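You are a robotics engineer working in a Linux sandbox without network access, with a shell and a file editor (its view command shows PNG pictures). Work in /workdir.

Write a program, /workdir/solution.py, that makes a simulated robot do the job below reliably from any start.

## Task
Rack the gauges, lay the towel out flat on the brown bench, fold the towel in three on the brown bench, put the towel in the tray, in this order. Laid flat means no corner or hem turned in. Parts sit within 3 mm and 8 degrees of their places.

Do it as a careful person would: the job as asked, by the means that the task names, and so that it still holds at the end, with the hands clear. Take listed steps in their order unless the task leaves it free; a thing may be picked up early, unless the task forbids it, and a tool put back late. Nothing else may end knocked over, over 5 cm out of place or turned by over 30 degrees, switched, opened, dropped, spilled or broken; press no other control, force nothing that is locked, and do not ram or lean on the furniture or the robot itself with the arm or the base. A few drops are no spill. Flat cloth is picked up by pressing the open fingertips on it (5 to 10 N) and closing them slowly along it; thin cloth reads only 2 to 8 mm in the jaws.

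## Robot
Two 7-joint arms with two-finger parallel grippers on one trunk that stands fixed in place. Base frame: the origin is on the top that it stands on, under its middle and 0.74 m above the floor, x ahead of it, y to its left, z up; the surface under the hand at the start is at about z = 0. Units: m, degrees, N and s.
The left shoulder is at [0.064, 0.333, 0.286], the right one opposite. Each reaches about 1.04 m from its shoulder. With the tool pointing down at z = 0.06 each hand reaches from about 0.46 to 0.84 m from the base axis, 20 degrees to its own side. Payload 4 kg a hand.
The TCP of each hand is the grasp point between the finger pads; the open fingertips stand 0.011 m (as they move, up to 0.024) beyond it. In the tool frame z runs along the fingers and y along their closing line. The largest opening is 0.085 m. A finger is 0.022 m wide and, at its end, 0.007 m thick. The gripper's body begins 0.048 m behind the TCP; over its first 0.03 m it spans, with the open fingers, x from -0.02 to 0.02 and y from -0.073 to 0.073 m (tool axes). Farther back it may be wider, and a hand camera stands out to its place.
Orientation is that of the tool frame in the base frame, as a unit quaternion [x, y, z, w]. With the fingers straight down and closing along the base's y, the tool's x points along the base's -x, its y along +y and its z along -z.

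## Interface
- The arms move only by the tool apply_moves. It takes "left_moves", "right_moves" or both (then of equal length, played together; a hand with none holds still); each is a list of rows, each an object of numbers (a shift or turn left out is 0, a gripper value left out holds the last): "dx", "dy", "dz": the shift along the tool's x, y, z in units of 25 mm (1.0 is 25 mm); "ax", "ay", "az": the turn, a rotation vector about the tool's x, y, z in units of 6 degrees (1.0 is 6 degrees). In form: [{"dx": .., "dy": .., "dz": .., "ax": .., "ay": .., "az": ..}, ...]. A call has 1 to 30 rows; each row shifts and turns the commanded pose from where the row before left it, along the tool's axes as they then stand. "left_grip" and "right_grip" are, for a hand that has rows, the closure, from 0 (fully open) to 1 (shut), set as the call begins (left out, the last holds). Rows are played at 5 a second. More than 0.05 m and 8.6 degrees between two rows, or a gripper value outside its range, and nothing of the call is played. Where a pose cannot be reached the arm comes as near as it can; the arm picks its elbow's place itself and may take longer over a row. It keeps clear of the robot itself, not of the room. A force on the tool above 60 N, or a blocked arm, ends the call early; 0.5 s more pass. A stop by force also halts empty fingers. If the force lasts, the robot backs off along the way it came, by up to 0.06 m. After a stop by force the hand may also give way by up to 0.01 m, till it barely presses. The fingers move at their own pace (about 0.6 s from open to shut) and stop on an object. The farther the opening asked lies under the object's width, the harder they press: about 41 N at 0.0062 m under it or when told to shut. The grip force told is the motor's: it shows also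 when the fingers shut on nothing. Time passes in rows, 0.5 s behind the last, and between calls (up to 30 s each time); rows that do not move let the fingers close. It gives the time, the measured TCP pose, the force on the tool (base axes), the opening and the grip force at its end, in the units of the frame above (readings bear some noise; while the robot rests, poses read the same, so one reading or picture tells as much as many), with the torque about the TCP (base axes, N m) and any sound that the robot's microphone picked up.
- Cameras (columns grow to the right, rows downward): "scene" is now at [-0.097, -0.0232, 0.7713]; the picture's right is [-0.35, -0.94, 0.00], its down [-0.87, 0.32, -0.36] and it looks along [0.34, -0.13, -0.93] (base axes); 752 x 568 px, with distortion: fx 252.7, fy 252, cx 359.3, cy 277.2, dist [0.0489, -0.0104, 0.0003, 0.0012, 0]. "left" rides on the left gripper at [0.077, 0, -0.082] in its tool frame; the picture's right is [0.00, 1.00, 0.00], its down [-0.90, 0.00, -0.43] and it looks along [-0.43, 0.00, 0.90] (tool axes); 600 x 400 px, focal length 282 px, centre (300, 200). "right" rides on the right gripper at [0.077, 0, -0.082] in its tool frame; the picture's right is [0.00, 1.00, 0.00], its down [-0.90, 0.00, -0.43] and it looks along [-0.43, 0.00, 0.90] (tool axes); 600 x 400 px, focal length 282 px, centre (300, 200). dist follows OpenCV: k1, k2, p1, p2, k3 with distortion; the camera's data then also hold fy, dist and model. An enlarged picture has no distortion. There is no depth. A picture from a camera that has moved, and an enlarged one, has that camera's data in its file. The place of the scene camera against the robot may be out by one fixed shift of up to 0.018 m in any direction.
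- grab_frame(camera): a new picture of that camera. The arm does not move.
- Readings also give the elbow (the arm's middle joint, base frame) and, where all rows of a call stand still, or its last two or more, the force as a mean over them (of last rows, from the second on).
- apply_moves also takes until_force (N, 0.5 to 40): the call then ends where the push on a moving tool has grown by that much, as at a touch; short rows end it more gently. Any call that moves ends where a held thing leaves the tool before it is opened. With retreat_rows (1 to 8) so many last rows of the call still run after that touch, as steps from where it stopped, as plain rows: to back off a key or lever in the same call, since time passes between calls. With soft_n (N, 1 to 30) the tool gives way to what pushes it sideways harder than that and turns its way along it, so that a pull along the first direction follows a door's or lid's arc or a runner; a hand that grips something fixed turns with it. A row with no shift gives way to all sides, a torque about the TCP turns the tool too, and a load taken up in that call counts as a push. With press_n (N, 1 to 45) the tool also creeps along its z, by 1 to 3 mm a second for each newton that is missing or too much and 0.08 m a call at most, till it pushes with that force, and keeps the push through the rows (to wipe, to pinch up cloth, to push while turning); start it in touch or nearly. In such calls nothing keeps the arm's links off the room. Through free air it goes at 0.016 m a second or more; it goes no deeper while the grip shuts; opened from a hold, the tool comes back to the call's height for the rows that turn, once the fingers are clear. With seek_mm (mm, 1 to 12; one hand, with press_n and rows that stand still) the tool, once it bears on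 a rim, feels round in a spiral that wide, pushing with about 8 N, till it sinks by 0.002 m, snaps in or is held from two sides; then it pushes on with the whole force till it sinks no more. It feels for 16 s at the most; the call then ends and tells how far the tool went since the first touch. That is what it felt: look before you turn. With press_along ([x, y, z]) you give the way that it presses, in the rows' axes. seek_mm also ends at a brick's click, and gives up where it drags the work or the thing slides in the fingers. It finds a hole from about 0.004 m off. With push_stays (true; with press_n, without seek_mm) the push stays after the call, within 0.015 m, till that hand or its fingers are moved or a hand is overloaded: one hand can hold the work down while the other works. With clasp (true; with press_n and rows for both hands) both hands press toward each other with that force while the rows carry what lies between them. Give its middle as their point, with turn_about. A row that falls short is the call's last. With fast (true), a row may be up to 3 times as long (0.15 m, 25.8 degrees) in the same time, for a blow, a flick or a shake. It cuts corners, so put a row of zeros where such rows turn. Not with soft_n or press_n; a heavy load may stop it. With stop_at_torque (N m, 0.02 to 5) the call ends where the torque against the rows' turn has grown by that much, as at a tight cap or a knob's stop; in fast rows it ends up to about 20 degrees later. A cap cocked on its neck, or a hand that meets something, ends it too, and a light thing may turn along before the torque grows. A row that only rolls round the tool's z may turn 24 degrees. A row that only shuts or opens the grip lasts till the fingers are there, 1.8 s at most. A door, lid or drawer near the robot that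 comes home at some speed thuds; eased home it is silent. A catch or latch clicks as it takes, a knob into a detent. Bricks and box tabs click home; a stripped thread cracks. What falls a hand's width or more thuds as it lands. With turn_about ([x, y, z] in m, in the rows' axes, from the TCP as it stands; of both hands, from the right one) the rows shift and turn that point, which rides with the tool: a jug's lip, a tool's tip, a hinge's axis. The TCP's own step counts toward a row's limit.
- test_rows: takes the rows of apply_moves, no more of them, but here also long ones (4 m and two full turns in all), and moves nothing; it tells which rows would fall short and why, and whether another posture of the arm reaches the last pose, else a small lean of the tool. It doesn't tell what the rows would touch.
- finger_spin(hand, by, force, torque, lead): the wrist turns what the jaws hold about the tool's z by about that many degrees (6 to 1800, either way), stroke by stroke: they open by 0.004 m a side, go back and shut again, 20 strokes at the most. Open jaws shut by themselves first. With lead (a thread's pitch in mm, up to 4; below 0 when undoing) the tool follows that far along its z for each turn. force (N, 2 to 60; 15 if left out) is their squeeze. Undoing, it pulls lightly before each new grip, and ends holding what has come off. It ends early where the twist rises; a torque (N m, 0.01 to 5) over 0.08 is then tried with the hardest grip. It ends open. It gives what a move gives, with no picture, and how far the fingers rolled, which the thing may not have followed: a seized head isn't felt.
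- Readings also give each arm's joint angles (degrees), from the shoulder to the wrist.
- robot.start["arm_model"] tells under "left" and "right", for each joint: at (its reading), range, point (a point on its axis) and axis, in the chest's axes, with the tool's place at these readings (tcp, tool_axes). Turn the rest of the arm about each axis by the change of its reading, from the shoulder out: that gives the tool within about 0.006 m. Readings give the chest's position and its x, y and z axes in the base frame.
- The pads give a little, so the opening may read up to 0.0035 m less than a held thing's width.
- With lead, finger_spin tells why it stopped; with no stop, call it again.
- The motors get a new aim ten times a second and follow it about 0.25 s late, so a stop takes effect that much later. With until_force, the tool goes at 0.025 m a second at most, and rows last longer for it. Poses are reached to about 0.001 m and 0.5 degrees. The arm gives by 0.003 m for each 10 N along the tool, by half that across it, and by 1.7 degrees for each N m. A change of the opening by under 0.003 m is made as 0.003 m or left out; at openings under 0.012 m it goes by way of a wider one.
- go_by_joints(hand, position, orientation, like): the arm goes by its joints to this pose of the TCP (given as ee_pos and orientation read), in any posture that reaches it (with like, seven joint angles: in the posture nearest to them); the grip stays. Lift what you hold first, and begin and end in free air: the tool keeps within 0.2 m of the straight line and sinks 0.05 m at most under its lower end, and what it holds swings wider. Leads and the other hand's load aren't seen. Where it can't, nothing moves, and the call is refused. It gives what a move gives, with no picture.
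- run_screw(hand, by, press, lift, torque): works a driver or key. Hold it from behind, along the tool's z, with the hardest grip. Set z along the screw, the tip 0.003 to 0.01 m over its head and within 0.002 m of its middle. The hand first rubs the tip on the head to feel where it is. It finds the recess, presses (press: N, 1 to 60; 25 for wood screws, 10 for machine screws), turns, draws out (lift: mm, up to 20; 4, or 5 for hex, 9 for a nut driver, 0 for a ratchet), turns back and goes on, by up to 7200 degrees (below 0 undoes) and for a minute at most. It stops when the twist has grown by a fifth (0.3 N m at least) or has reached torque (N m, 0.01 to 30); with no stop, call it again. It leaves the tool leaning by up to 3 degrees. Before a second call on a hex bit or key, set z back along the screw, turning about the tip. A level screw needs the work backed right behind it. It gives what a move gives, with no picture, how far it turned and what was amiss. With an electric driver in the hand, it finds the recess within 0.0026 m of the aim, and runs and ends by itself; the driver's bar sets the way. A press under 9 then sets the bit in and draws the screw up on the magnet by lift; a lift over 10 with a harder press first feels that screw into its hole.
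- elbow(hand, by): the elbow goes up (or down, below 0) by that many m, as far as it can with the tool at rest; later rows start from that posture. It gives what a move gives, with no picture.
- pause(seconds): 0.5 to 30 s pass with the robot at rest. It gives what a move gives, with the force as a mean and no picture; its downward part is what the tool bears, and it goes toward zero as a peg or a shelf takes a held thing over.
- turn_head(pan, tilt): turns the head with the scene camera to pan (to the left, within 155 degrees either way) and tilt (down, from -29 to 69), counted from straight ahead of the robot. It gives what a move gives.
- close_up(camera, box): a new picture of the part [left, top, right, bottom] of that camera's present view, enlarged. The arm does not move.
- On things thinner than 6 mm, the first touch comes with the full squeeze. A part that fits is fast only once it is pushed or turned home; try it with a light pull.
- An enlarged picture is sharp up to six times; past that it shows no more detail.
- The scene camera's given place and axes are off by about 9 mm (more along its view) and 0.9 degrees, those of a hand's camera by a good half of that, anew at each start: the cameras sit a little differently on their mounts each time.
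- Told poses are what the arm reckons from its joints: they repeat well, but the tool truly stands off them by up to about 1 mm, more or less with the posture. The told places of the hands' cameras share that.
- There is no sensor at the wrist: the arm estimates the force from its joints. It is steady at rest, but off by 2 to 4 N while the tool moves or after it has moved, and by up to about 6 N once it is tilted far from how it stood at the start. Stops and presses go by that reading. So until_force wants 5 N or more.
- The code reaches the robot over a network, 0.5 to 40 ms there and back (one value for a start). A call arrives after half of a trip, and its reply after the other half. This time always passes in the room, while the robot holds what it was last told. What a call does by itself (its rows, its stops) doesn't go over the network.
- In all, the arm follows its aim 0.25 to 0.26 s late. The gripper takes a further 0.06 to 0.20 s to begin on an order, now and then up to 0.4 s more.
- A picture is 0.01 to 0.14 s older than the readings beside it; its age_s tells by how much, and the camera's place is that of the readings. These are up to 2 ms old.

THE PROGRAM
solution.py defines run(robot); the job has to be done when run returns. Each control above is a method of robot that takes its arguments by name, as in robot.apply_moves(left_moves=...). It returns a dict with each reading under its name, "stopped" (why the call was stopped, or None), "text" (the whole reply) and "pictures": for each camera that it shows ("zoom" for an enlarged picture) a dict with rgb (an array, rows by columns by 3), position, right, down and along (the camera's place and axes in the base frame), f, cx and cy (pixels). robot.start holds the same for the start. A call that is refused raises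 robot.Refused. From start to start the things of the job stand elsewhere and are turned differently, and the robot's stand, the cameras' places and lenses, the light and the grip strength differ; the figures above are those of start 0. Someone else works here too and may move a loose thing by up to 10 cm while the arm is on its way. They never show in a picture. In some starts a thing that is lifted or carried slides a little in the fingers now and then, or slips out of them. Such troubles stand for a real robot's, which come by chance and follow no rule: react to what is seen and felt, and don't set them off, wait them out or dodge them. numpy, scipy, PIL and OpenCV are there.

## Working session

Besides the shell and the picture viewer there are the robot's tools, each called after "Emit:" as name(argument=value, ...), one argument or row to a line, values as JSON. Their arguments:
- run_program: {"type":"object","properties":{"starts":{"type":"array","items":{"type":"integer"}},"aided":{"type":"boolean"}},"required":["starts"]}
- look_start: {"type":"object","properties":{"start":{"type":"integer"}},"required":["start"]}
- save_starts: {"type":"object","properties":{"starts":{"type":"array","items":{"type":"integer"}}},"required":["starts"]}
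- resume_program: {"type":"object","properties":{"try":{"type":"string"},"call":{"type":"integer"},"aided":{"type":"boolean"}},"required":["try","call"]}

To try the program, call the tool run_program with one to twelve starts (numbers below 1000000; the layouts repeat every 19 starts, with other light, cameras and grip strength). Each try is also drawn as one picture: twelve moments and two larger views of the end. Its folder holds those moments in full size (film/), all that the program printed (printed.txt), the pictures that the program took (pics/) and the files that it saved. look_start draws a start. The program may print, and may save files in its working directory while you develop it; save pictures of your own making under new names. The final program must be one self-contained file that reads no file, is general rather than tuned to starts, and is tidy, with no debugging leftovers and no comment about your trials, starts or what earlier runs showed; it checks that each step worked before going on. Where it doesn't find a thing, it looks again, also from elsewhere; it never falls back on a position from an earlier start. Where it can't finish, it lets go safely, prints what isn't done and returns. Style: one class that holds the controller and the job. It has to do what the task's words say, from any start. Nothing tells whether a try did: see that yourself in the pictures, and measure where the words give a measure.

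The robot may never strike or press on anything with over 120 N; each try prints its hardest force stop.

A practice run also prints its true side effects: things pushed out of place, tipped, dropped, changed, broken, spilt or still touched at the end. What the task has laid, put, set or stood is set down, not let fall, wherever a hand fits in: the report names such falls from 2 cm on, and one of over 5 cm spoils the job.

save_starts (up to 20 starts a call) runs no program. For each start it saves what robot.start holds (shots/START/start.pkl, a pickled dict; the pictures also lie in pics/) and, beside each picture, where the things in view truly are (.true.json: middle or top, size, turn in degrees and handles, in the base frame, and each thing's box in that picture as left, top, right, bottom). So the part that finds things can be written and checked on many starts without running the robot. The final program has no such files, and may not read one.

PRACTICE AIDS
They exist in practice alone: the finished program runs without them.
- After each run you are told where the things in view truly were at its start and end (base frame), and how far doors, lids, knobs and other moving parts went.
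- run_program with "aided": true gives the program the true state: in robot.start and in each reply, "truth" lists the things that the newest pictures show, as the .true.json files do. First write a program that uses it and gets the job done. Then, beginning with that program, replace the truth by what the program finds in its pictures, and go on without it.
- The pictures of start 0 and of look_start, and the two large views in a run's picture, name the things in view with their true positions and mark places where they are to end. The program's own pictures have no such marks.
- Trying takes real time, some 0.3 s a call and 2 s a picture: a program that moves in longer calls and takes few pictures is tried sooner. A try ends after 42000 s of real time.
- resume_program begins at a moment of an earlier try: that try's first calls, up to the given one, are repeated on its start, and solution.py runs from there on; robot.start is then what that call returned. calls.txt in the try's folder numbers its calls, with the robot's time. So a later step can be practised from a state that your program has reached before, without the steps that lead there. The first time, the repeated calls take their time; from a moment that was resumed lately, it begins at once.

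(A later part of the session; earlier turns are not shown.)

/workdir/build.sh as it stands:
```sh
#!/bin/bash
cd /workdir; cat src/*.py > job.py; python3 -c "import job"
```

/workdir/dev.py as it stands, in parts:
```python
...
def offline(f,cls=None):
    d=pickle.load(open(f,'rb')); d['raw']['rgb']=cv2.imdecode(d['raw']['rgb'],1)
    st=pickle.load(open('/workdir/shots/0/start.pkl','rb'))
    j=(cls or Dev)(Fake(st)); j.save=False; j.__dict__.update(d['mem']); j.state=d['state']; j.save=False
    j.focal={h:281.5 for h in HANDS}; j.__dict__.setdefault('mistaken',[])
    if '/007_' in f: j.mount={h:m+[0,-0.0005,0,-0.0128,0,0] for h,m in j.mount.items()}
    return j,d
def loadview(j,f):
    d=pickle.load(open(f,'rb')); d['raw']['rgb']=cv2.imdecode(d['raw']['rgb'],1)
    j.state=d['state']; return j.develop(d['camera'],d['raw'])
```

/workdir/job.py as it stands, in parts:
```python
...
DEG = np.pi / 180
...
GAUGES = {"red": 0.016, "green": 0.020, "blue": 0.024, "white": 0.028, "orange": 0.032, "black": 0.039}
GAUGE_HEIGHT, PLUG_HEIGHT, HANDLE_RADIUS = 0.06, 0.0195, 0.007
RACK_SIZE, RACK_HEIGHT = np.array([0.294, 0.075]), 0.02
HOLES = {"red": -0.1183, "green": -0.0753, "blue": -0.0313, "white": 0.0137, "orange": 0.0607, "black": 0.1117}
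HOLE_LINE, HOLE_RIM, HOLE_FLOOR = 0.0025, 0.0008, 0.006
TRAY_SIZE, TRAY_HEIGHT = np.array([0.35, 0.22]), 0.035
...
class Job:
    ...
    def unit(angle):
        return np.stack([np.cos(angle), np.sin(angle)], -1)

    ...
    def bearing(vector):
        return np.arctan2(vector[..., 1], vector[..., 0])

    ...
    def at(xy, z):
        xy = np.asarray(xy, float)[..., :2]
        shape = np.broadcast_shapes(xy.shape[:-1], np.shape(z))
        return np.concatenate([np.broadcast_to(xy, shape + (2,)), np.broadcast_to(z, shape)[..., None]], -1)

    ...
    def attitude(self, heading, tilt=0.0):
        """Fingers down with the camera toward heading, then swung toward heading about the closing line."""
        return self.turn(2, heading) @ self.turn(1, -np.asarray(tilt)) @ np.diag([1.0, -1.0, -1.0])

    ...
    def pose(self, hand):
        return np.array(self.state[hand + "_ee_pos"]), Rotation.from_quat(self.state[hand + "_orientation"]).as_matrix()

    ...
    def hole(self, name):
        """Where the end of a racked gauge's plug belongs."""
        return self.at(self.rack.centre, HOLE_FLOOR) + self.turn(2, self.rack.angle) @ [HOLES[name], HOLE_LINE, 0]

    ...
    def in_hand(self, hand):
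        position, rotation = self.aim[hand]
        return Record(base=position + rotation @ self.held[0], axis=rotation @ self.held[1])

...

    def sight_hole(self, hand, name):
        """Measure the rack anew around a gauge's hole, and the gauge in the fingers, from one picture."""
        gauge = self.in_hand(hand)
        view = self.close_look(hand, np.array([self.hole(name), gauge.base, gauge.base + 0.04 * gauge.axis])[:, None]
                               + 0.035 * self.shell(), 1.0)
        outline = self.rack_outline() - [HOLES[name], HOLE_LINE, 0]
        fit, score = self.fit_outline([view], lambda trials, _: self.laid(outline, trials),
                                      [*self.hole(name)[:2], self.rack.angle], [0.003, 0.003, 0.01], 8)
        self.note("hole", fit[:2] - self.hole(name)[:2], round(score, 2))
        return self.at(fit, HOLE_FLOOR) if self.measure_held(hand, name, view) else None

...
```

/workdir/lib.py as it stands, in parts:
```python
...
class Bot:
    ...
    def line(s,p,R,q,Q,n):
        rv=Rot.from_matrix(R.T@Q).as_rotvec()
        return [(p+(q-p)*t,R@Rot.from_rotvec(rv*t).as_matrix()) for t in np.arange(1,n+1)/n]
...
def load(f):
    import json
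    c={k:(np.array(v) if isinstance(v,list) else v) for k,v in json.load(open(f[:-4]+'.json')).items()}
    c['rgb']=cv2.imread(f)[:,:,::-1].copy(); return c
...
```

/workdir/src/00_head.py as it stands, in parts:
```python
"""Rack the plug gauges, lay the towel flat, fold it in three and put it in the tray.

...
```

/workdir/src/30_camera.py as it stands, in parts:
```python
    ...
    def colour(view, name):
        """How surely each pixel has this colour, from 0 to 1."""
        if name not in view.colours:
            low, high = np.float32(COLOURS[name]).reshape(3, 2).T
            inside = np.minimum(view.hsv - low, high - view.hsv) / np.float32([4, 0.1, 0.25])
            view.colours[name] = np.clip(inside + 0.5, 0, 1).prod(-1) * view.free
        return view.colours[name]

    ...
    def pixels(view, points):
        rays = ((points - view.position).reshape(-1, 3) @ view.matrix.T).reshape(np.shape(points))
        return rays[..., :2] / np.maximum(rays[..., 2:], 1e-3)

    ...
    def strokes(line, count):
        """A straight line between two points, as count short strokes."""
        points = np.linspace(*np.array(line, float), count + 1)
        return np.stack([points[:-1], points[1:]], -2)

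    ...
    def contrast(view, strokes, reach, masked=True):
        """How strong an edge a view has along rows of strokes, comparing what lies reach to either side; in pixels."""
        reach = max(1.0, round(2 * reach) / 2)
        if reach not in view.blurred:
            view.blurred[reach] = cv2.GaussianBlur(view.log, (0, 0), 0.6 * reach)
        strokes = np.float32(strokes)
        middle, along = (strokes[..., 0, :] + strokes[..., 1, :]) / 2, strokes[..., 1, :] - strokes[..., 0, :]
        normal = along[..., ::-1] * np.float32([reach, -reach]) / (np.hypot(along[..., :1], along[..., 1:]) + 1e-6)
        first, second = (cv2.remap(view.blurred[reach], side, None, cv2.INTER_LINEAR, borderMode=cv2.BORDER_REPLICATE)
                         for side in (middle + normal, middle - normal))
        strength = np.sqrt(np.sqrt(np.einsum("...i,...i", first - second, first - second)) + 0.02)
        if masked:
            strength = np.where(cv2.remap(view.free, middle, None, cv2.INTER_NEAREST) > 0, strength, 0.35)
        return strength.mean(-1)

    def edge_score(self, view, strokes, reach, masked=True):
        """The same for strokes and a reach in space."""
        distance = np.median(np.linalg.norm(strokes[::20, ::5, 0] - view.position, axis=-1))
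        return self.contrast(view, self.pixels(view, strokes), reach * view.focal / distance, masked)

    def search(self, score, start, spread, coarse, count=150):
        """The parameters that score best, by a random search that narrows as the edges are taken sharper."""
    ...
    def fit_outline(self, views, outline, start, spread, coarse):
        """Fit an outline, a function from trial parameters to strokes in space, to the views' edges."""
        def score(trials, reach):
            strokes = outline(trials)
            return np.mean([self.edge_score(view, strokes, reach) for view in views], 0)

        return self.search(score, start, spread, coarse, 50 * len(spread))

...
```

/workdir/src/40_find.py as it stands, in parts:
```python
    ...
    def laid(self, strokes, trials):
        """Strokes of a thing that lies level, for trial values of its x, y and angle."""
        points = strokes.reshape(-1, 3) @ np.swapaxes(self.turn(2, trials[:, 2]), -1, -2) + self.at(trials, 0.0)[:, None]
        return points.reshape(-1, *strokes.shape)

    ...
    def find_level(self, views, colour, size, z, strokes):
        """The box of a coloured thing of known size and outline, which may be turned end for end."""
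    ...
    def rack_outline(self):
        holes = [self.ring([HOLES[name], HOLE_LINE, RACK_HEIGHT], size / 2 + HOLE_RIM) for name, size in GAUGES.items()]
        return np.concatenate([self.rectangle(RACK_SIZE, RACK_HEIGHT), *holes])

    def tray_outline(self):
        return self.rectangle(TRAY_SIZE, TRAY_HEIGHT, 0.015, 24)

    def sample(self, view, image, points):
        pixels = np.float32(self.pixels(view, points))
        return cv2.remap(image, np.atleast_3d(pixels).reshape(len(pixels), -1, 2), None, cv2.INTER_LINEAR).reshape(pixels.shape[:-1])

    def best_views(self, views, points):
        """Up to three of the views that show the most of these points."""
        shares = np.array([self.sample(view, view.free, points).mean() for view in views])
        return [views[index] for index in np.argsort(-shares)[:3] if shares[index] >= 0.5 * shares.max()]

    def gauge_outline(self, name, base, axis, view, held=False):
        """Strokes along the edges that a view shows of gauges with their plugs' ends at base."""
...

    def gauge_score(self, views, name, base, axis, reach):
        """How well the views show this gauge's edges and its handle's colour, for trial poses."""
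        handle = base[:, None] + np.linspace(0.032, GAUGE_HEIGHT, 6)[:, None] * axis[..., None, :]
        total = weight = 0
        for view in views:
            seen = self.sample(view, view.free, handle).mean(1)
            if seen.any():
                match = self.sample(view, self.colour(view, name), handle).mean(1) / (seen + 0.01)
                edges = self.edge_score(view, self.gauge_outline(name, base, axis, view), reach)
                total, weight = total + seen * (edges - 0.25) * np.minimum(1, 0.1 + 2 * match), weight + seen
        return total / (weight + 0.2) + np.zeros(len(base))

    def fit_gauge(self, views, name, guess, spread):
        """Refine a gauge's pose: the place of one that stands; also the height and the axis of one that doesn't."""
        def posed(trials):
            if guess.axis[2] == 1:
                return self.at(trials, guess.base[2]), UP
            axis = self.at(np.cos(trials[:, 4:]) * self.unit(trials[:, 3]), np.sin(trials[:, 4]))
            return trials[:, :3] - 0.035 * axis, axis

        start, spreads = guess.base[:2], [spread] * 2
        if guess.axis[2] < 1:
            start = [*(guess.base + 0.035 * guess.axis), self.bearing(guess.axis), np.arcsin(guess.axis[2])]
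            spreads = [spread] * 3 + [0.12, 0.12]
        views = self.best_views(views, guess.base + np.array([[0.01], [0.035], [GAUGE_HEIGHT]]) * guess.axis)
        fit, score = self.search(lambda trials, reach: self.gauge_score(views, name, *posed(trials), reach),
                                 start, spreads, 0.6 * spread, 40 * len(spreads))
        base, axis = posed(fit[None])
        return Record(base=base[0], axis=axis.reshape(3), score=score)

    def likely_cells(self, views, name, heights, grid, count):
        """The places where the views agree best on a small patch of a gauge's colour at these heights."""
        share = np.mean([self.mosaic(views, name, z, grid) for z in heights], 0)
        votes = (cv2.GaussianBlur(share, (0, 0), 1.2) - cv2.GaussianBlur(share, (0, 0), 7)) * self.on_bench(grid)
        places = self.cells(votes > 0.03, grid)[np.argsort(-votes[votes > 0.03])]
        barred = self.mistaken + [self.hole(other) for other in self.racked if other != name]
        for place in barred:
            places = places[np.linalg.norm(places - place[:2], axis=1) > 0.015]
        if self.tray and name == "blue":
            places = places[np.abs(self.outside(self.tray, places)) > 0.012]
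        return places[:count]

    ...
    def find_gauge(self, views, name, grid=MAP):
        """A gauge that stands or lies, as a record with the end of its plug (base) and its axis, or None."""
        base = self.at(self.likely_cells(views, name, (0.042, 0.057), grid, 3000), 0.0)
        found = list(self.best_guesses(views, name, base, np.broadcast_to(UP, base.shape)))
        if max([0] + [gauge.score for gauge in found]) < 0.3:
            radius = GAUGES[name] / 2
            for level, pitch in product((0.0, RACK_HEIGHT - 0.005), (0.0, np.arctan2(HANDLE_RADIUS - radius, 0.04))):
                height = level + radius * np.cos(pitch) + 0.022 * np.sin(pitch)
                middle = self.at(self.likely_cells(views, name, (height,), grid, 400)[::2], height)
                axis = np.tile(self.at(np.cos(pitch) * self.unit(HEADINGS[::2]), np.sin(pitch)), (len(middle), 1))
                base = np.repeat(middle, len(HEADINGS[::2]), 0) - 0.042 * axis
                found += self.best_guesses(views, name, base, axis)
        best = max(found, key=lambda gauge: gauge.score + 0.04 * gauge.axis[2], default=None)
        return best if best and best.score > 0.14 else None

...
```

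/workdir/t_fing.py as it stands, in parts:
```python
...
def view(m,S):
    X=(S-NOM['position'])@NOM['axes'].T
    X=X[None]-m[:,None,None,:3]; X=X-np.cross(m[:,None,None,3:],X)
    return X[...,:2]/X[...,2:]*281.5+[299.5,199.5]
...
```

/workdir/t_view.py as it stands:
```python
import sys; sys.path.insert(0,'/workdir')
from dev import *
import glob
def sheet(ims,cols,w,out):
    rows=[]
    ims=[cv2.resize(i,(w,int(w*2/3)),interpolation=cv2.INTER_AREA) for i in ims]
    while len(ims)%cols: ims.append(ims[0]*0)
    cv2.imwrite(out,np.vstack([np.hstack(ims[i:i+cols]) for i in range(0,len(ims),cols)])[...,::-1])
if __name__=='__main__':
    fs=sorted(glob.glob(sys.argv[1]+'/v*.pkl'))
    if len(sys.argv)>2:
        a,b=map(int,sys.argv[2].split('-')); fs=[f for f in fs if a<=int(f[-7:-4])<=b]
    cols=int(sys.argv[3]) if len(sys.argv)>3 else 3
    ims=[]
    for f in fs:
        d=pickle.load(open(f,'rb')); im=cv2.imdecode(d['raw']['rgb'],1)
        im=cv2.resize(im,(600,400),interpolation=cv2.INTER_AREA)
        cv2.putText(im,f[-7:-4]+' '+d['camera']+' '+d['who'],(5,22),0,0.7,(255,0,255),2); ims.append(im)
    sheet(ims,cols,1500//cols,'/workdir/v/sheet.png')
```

```bash
cd /workdir && python3 - <<'E'
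s=open('src/30_camera.py').read()
a=s.index('        strokes = np.float32(strokes)'); b=s.index('    def edge_score')
s=s[:a]+'''        strokes = np.float32(strokes)
        middle, along = (strokes[..., 0, :] + strokes[..., 1, :]) / 2, strokes[..., 1, :] - strokes[..., 0, :]
        along *= reach / (np.hypot(along[..., :1], along[..., 1:]) + 1e-6)

        def change(step):
            first, second = (cv2.remap(view.blurred[reach], side, None, cv2.INTER_LINEAR, borderMode=cv2.BORDER_REPLICATE)
                             for side in (middle + step, middle - step))
            return np.sqrt(np.einsum("...i,...i", first - second, first - second))

        strength = np.maximum(0, change(along[..., ::-1] * np.float32([1, -1])) - 1.5 * change(along))
        strength /= strength + 0.2
        if masked:
            strength = np.where(cv2.remap(view.free, middle, None, cv2.INTER_NEAREST) > 0, strength, 0.15)
        return strength.mean(-1)

'''+s[b:]
open('src/30_camera.py','w').write(s)
s=open('src/40_find.py').read()
s=s.replace("seen * (edges - 0.25) *","seen * edges *")
open('src/40_find.py','w').write(s)
E
./build.sh; cat > t_find.py <<'E'
from dev import *
import glob,json
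from t_view import sheet
def truth(s):
    T={}
    for f in glob.glob(f'/workdir/runs/007_start{s}/v*.pkl'):
        for t in pickle.load(open(f,'rb'))['state']['truth']: T.setdefault(t['name'],t)
    return T
def crop(j,vs,n,g,txt,held=False):
    v=j.best_views(vs,g.base+np.array([[.01],[.035],[.06]])*g.axis)[0]
    P=j.pixels(v,j.gauge_outline(n,g.base[None],g.axis,v,held))[0]; c=P.mean((0,1)); k=200/max(60,1.5*np.ptp(P.reshape(-1,2),axis=0).max())
    im=cv2.warpAffine(v.rgb,np.array([[k,0,150-k*c[0]],[0,k,100-k*c[1]]]),(300,200),flags=cv2.INTER_CUBIC)
    for a,b in (P-c)*k+[150,100]: cv2.line(im,tuple(np.int32(a*16)),tuple(np.int32((a+.6*(b-a))*16)),(0,255,255),1,cv2.LINE_AA,4)
    cv2.putText(im,txt,(3,16),0,.6,(255,0,255),2); return im
if __name__=='__main__':
  ims=[]
  for r,s,a,b in [('008',0,4,9),('008',3,4,8),('008',10,4,5),('008',16,4,8)]+[('007',s,4,9) for s in (6,9,14,17)]:
    fs=sorted(glob.glob(f'runs/{r}_start{s}/v*.pkl')); j,d=offline(fs[b-1]); T=truth(s); t0=time.time()
    vs=[loadview(j,f) for f in fs[a-1:b]]
    j.tray=j.find_level(vs,'blue',TRAY_SIZE,TRAY_HEIGHT,j.tray_outline()); j.rack=j.find_level(vs,'wood',RACK_SIZE,RACK_HEIGHT,j.rack_outline()); t1=time.time()
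    o=[]
    for n in GAUGES:
        c=np.array(T[n+' plug gauge']['centre']); j.mistaken=[]
        g=j.find_gauge(vs,n); o.append('%s %.0f %.2f%s'%(n[:3],1000*np.linalg.norm(g.base[:2]-c[:2]),g.score,'' if g.axis[2]==1 else 'L') if g else n+' NONE')
        if g and g.score<0.33: ims.append(crop(j,vs,n,g,f'{s} '+o[-1]))
    t2=time.time()
    for k,n in enumerate(GAUGES):
        if k not in(2,3,5): continue
        c=np.array(T[n+' plug gauge']['centre']); j.mistaken=[c+[x,y,0] for x in np.arange(-.06,.061,.02) for y in np.arange(-.06,.061,.02)]
        g=j.find_gauge(vs,n); o[k]+=' (%.2f%s)'%(g.score,'' if g.axis[2]==1 else 'L') if g else ''
        if g and g.score>0.22: ims.append(crop(j,vs,n,g,f'{s} F {n} %.2f'%g.score))
    print(r,s,j.rack.centre,' | '.join(o),round(t1-t0),round(t2-t1),flush=True)
  sheet(ims[:30],6,250,'v/sheet.png')
E
time OMP_NUM_THREADS=1 python3 t_find.py
```

```text
008 0 [ 0.236  -0.5364] red 1 0.30 | gre 2 0.32 | blu 3 0.36 (0.23) | whi 3 0.48 (0.26L) | ora 5 0.35 | bla 4 0.27 (0.24L) 1 9
008 3 [ 0.2372 -0.1834] red 2 0.40 | gre 2 0.46 | blu 2 0.35 (0.27L) | whi 2 0.49 (0.27L) | ora 0 0.49 | bla 1 0.47 (0.29L) 1 3
008 10 [ 0.0702 -0.1947] red 1 0.40 | gre 5 0.42 | blu 4 0.49 (0.24L) | whi 6 0.51 (0.31L) | ora 6 0.50 | bla 4 0.47 (0.26L) 1 1
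008 16 [0.2136 0.0849] red 2 0.40 | gre 1 0.38 | blu 4 0.41 (0.28L) | whi 2 0.55 (0.30L) | ora 5 0.37 | bla 3 0.45 (0.25L) 1 3
007 6 [ 0.238  -0.5349] red 2 0.42 | gre 2 0.54 | blu 2 0.60 (0.28L) | whi 1 0.60 (0.28L) | ora 2 0.53 | bla 1 0.42 (0.30L) 1 3
007 9 [ 0.237  -0.5379] red 3 0.42 | gre 70 0.36L | blu 1 0.49 (0.27L) | whi 1 0.59 (0.26) | ora 2 0.56 | bla 2 0.42 (0.28L) 1 4
007 14 [ 0.2372 -0.2342] red 1 0.44 | gre 1 0.55 | blu 0 0.63 (0.25L) | whi 7 0.43 (0.28L) | ora 1 0.42 | bla 1 0.66 (0.24) 1 3
007 17 [ 0.2388 -0.1844] red 1 0.40 | gre 2 0.45 | blu 1 0.54 (0.31L) | whi 1 0.55 (0.30L) | ora 1 0.40 | bla 1 0.60 (0.25L) 1 3
real	1m57.856s
user	2m15.693s
sys	0m6.737s
```

View /workdir/v/sheet.png

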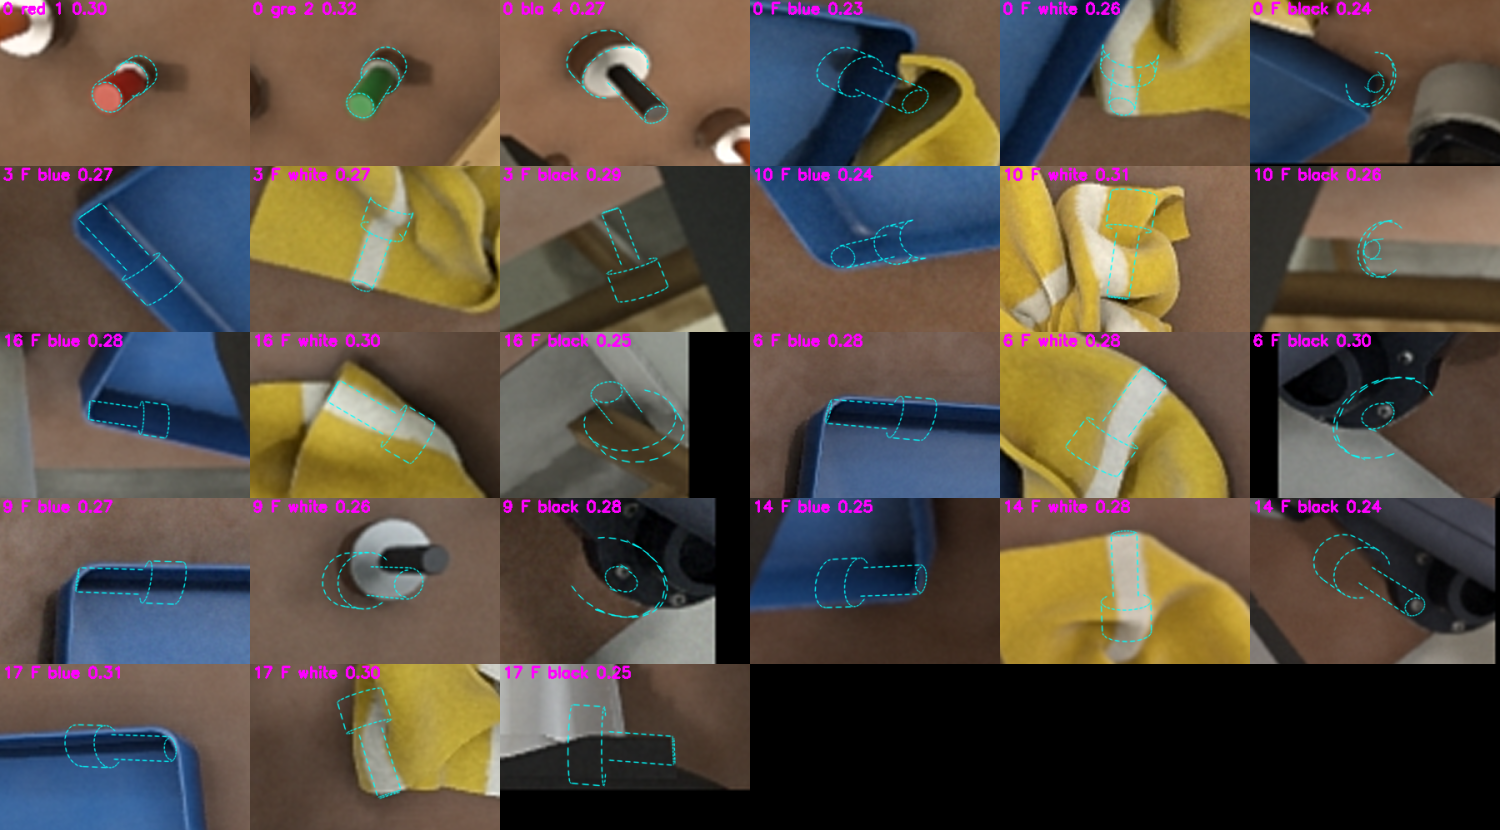

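```bash
cd /workdir && python3 - <<'E'
s=open('src/40_find.py').read()
a=s.index('    def gauge_score'); b=s.index('    def fit_gauge')
s=s[:a]+'''    def colour_match(self, views, name, base, axis):
        """How well the views show the colours of this gauge's handle and of its steel plug, for trial poses."""
        handle = base[:, None] + np.linspace(0.032, GAUGE_HEIGHT, 6)[:, None] * axis[..., None, :]
        match, steel, seen = np.zeros((3, len(base)))
        for view in views:
            across = np.cross(axis, view.position - base)
            across *= (0.35 * GAUGES[name] / np.linalg.norm(across, axis=-1, keepdims=True))
            plug = ((base + (0.01 + 0.01 * axis[..., 2:]) * axis)[:, None]
                    + np.array([[-1], [1]]) * (across * np.maximum(axis[..., 2:], 0.3))[:, None])
            match += self.sample(view, self.colour(view, name), handle).mean(1)
            steel += self.sample(view, self.colour(view, "steel"), plug).mean(1)
            seen += self.sample(view, view.free, handle).mean(1)
        doubt = 0.0 if name in ("red", "green") else 0.4
        return np.minimum(1, 1.8 * match / (seen + 0.2)) * (1 - doubt + doubt * np.minimum(1, 2.5 * steel / (seen + 0.2)))

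    def gauge_score(self, views, name, base, axis, reach):
        """The colours' match in all views, times the edges' strength in the view that shows them best."""
        edges = [self.edge_score(view, self.gauge_outline(name, base, axis, view), reach) for view in views]
        return np.max(edges, 0) * self.colour_match(views, name, base, axis)

'''+s[b:]
s=s.replace('''        views = self.best_views(views, guess.base + np.array([[0.01], [0.035], [GAUGE_HEIGHT]]) * guess.axis)
''','''        views = self.best_views(views, guess.base + np.array([[0.01], [0.035], [GAUGE_HEIGHT]]) * guess.axis, 4)
''')
s=s.replace('''    def best_views(self, views, points):
        """Up to three of the views''','''    def best_views(self, views, points, count=3):
        """Up to count of the views''').replace("np.argsort(-shares)[:3]","np.argsort(-shares)[:count]")
s=s.replace('''        if self.tray and name == "blue":''','''        places = places[np.linalg.norm(places, axis=1) > 0.09]
        if self.tray and name == "blue":''')
s=s.replace("gauge.score + 0.04 * gauge.axis[2]","gauge.score + 0.1 * gauge.axis[2]")
s=s.replace("for gauge in found]) < 0.3:","for gauge in found]) < 0.35:")
open('src/40_find.py','w').write(s)
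E
./build.sh; time OMP_NUM_THREADS=1 python3 t_find.py; cat > t_held.py <<'E'
from dev import *
import glob
from t_view import sheet
from t_find import crop
ims=[]
TR={0:(0.235+0.0,-0.6528,90),3:(0.235,-0.3028,90),16:(0.215,0.2033,270),10:(-0.0130,-0.2735,45)}
for s in (0,3,10,16):
  for f in sorted(glob.glob(f'runs/008_start{s}/v*.pkl')):
    d=pickle.load(open(f,'rb'))
    if 'sight_hole' not in d['who']: continue
    j,d=offline(f); v=loadview(j,f); h=v.camera; P,R=j.pose(h)
    n=min([n for n in GAUGES if n not in j.racked],key=lambda n:np.linalg.norm(j.hole(n)[:2]-j.in_hand(h).base[:2]))
    mid=j.held[0]+0.04*j.held[1]
    def held(t):
        ax=np.stack([np.sin(t[:,2]),0*t[:,2],-np.cos(t[:,2])],-1); return P+(np.stack([t[:,0],t[:,3],t[:,1]],-1)-0.04*ax)@R.T, ax@R.T
    st=[mid[0],mid[2],np.arctan2(j.held[1][0],-j.held[1][2]),0]
    fit,sc=j.search(lambda t,r:j.edge_score(v,j.gauge_outline(n,*held(t),v,True),r,False),st,[.002,.003,.04,.0007],0.0015,250)
    b,a=held(fit[None]); g=Record(base=b[0],axis=a[0]); b0=held(np.array([st]))[0][0]
    out=j.rack_outline()-[HOLES[n],HOLE_LINE,0]
    hf,hs=j.fit_outline([v],lambda t:j.laid(out,t),[*j.hole(n)[:2],j.rack.angle],[.003,.003,.01],0.002)
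    true=np.array(TR[s][:2])+(HOLES[n]-HOLES['red'])*j.unit(TR[s][2]*DEG)
    Rh=j.attitude(j.bearing(R[:,0]))
    print(s,f[-7:-4],h[0],n[:3],'held d',((g.base-b0)@Rh*1000).round(1),round((fit[2]-st[2])/DEG,1),round(sc,2),'hole',(j.at(hf[:2]-true,0.)@Rh*1000).round(1)[:2],round(hs,2))
    ims.append(crop(j,[Record(**{**vars(v),'free':v.free*0+1})],n,g,f'{s} {f[-7:-4]} {sc:.2f}',True))
sheet(ims[:24],6,250,'v/sheet2.png')
E
python3 t_held.py
```

```text
008 0 [ 0.236  -0.5364] red 6 0.54 | gre 2 0.54 | blu 4 0.46 (0.23) | whi 2 0.64 (0.26) | ora 3 0.64 | bla 5 0.32 (0.18) 1 6
008 3 [ 0.2372 -0.1834] red 3 0.47 | gre 2 0.63 | blu 3 0.43 (0.23) | whi 1 0.71 (0.40L) | ora 1 0.63 | bla 4 0.58 (0.23) 1 3
008 10 [ 0.0702 -0.1947] red 1 0.50 | gre 5 0.51 | blu 4 0.59 | whi 6 0.61 (0.38) | ora 6 0.60 | bla 4 0.56 (0.26L) 1 1
008 16 [0.2136 0.0849] red 3 0.56 | gre 1 0.55 | blu 7 0.67 (0.32L) | whi 3 0.71 (0.40L) | ora 8 0.65 | bla 3 0.69 (0.28L) 1 2
007 6 [ 0.238  -0.5349] red 2 0.54 | gre 4 0.62 | blu 3 0.69 (0.20) | whi 1 0.71 (0.38) | ora 2 0.63 | bla 2 0.66 (0.25L) 1 3
007 9 [ 0.237  -0.5379] red 4 0.50 | gre 1 0.38 | blu 2 0.59 (0.20) | whi 2 0.72 (0.31) | ora 2 0.64 | bla 2 0.69 (0.21) 1 3
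007 14 [ 0.2372 -0.2342] red 1 0.51 | gre 1 0.62 | blu 0 0.72 (0.31L) | whi 7 0.59 (0.35) | ora 0 0.67 | bla 1 0.78 (0.31L) 1 3
007 17 [ 0.2388 -0.1844] red 2 0.49 | gre 3 0.57 | blu 3 0.67 (0.28L) | whi 1 0.65 (0.39L) | ora 3 0.69 | bla 2 0.71 1 2
0 017 r ora held d [-1.4 -0.2  1.4] -2.2 0.62 hole [-0.5  0.7] 0.42
0 021 r red held d [-0.9  0.6  3.5] -1.5 0.61 hole [-0.6  0.8] 0.31
0 025 r gre held d [-2.   0.3  2.9] -1.4 0.63 hole [0.  0.8] 0.38
0 029 r blu held d [-2.5  0.1 -0.2] -1.6 0.69 hole [-1.3  0.4] 0.45
0 046 r whi held d [ 0.3  0.  -1.5] -0.0 0.64 hole [-0.1 -0.1] 0.35
3 011 r bla held d [-2.1  0.4  3. ] -2.0 0.57 hole [-1.3  0.7] 0.43
3 015 l ora held d [0.3 0.2 3.4] -0.6 0.63 hole [-1.1  0.3] 0.4
3 019 l red held d [-2.3  0.2  4.4] -1.6 0.59 hole [-1.3  0.4] 0.29
3 023 l gre held d [-4.3  0.3  4.8] -0.7 0.62 hole [-1.3  0.2] 0.31
3 027 l whi held d [ 1.  -0.2  2.8] -0.4 0.58 hole [-1.   0.3] 0.36
3 094 l blu held d [1.4 0.2 8.9] -1.6 0.67 hole [-1.3  0.1] 0.27
3 095 l blu held d [1.  0.8 7.8] -0.4 0.7 hole [-0.8  0.5] 0.27
3 096 l blu held d [-0.2  0.7 -0.3] 3.3 0.33 hole [-1.3  0.5] 0.24
10 008 l gre held d [-1.  -0.5 -0.1] 0.4 0.61 hole [-1.9  0.3] 0.37
10 012 l ora held d [-1.4 -0.5  1.9] -2.5 0.61 hole [-1.6  0.7] 0.3
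10 016 l blu held d [-2.5 -0.1  1.2] -0.9 0.63 hole [-1.3  0.6] 0.29
10 020 l bla held d [-0.3 -0.2  2.4] -1.5 0.63 hole [-2.4  1.5] 0.26
16 011 r ora held d [-2.  -1.2  1. ] -0.5 0.58 hole [-0.5 -0. ] 0.49
16 015 r blu held d [-2.5 -0.6  3.7] -0.9 0.6 hole [0.2 0.3] 0.54
16 019 r red held d [-1.9 -0.5  5.4] -3.3 0.57 hole [-0.1 -0.8] 0.3
16 023 r gre held d [-2.8 -0.4  3.5] -1.3 0.62 hole [-0.6 -0.8] 0.25
16 027 l whi held d [-2.   0.3  3.1] -1.6 0.55 hole [0.8 0.1] 0.35
16 028 l whi held d [-1.9  0.3  3.1] -1.6 0.55 hole [ 1. -0.] 0.36
16 029 l whi held d [-2.1  0.4  3.2] -1.5 0.55 hole [ 1. -0.] 0.36
16 033 l bla held d [-2.2  0.2  3.3] -2.0 0.65 hole [ 0.9 -0.1] 0.26
real	1m46.781s
user	2m3.735s
sys	0m5.752s
```

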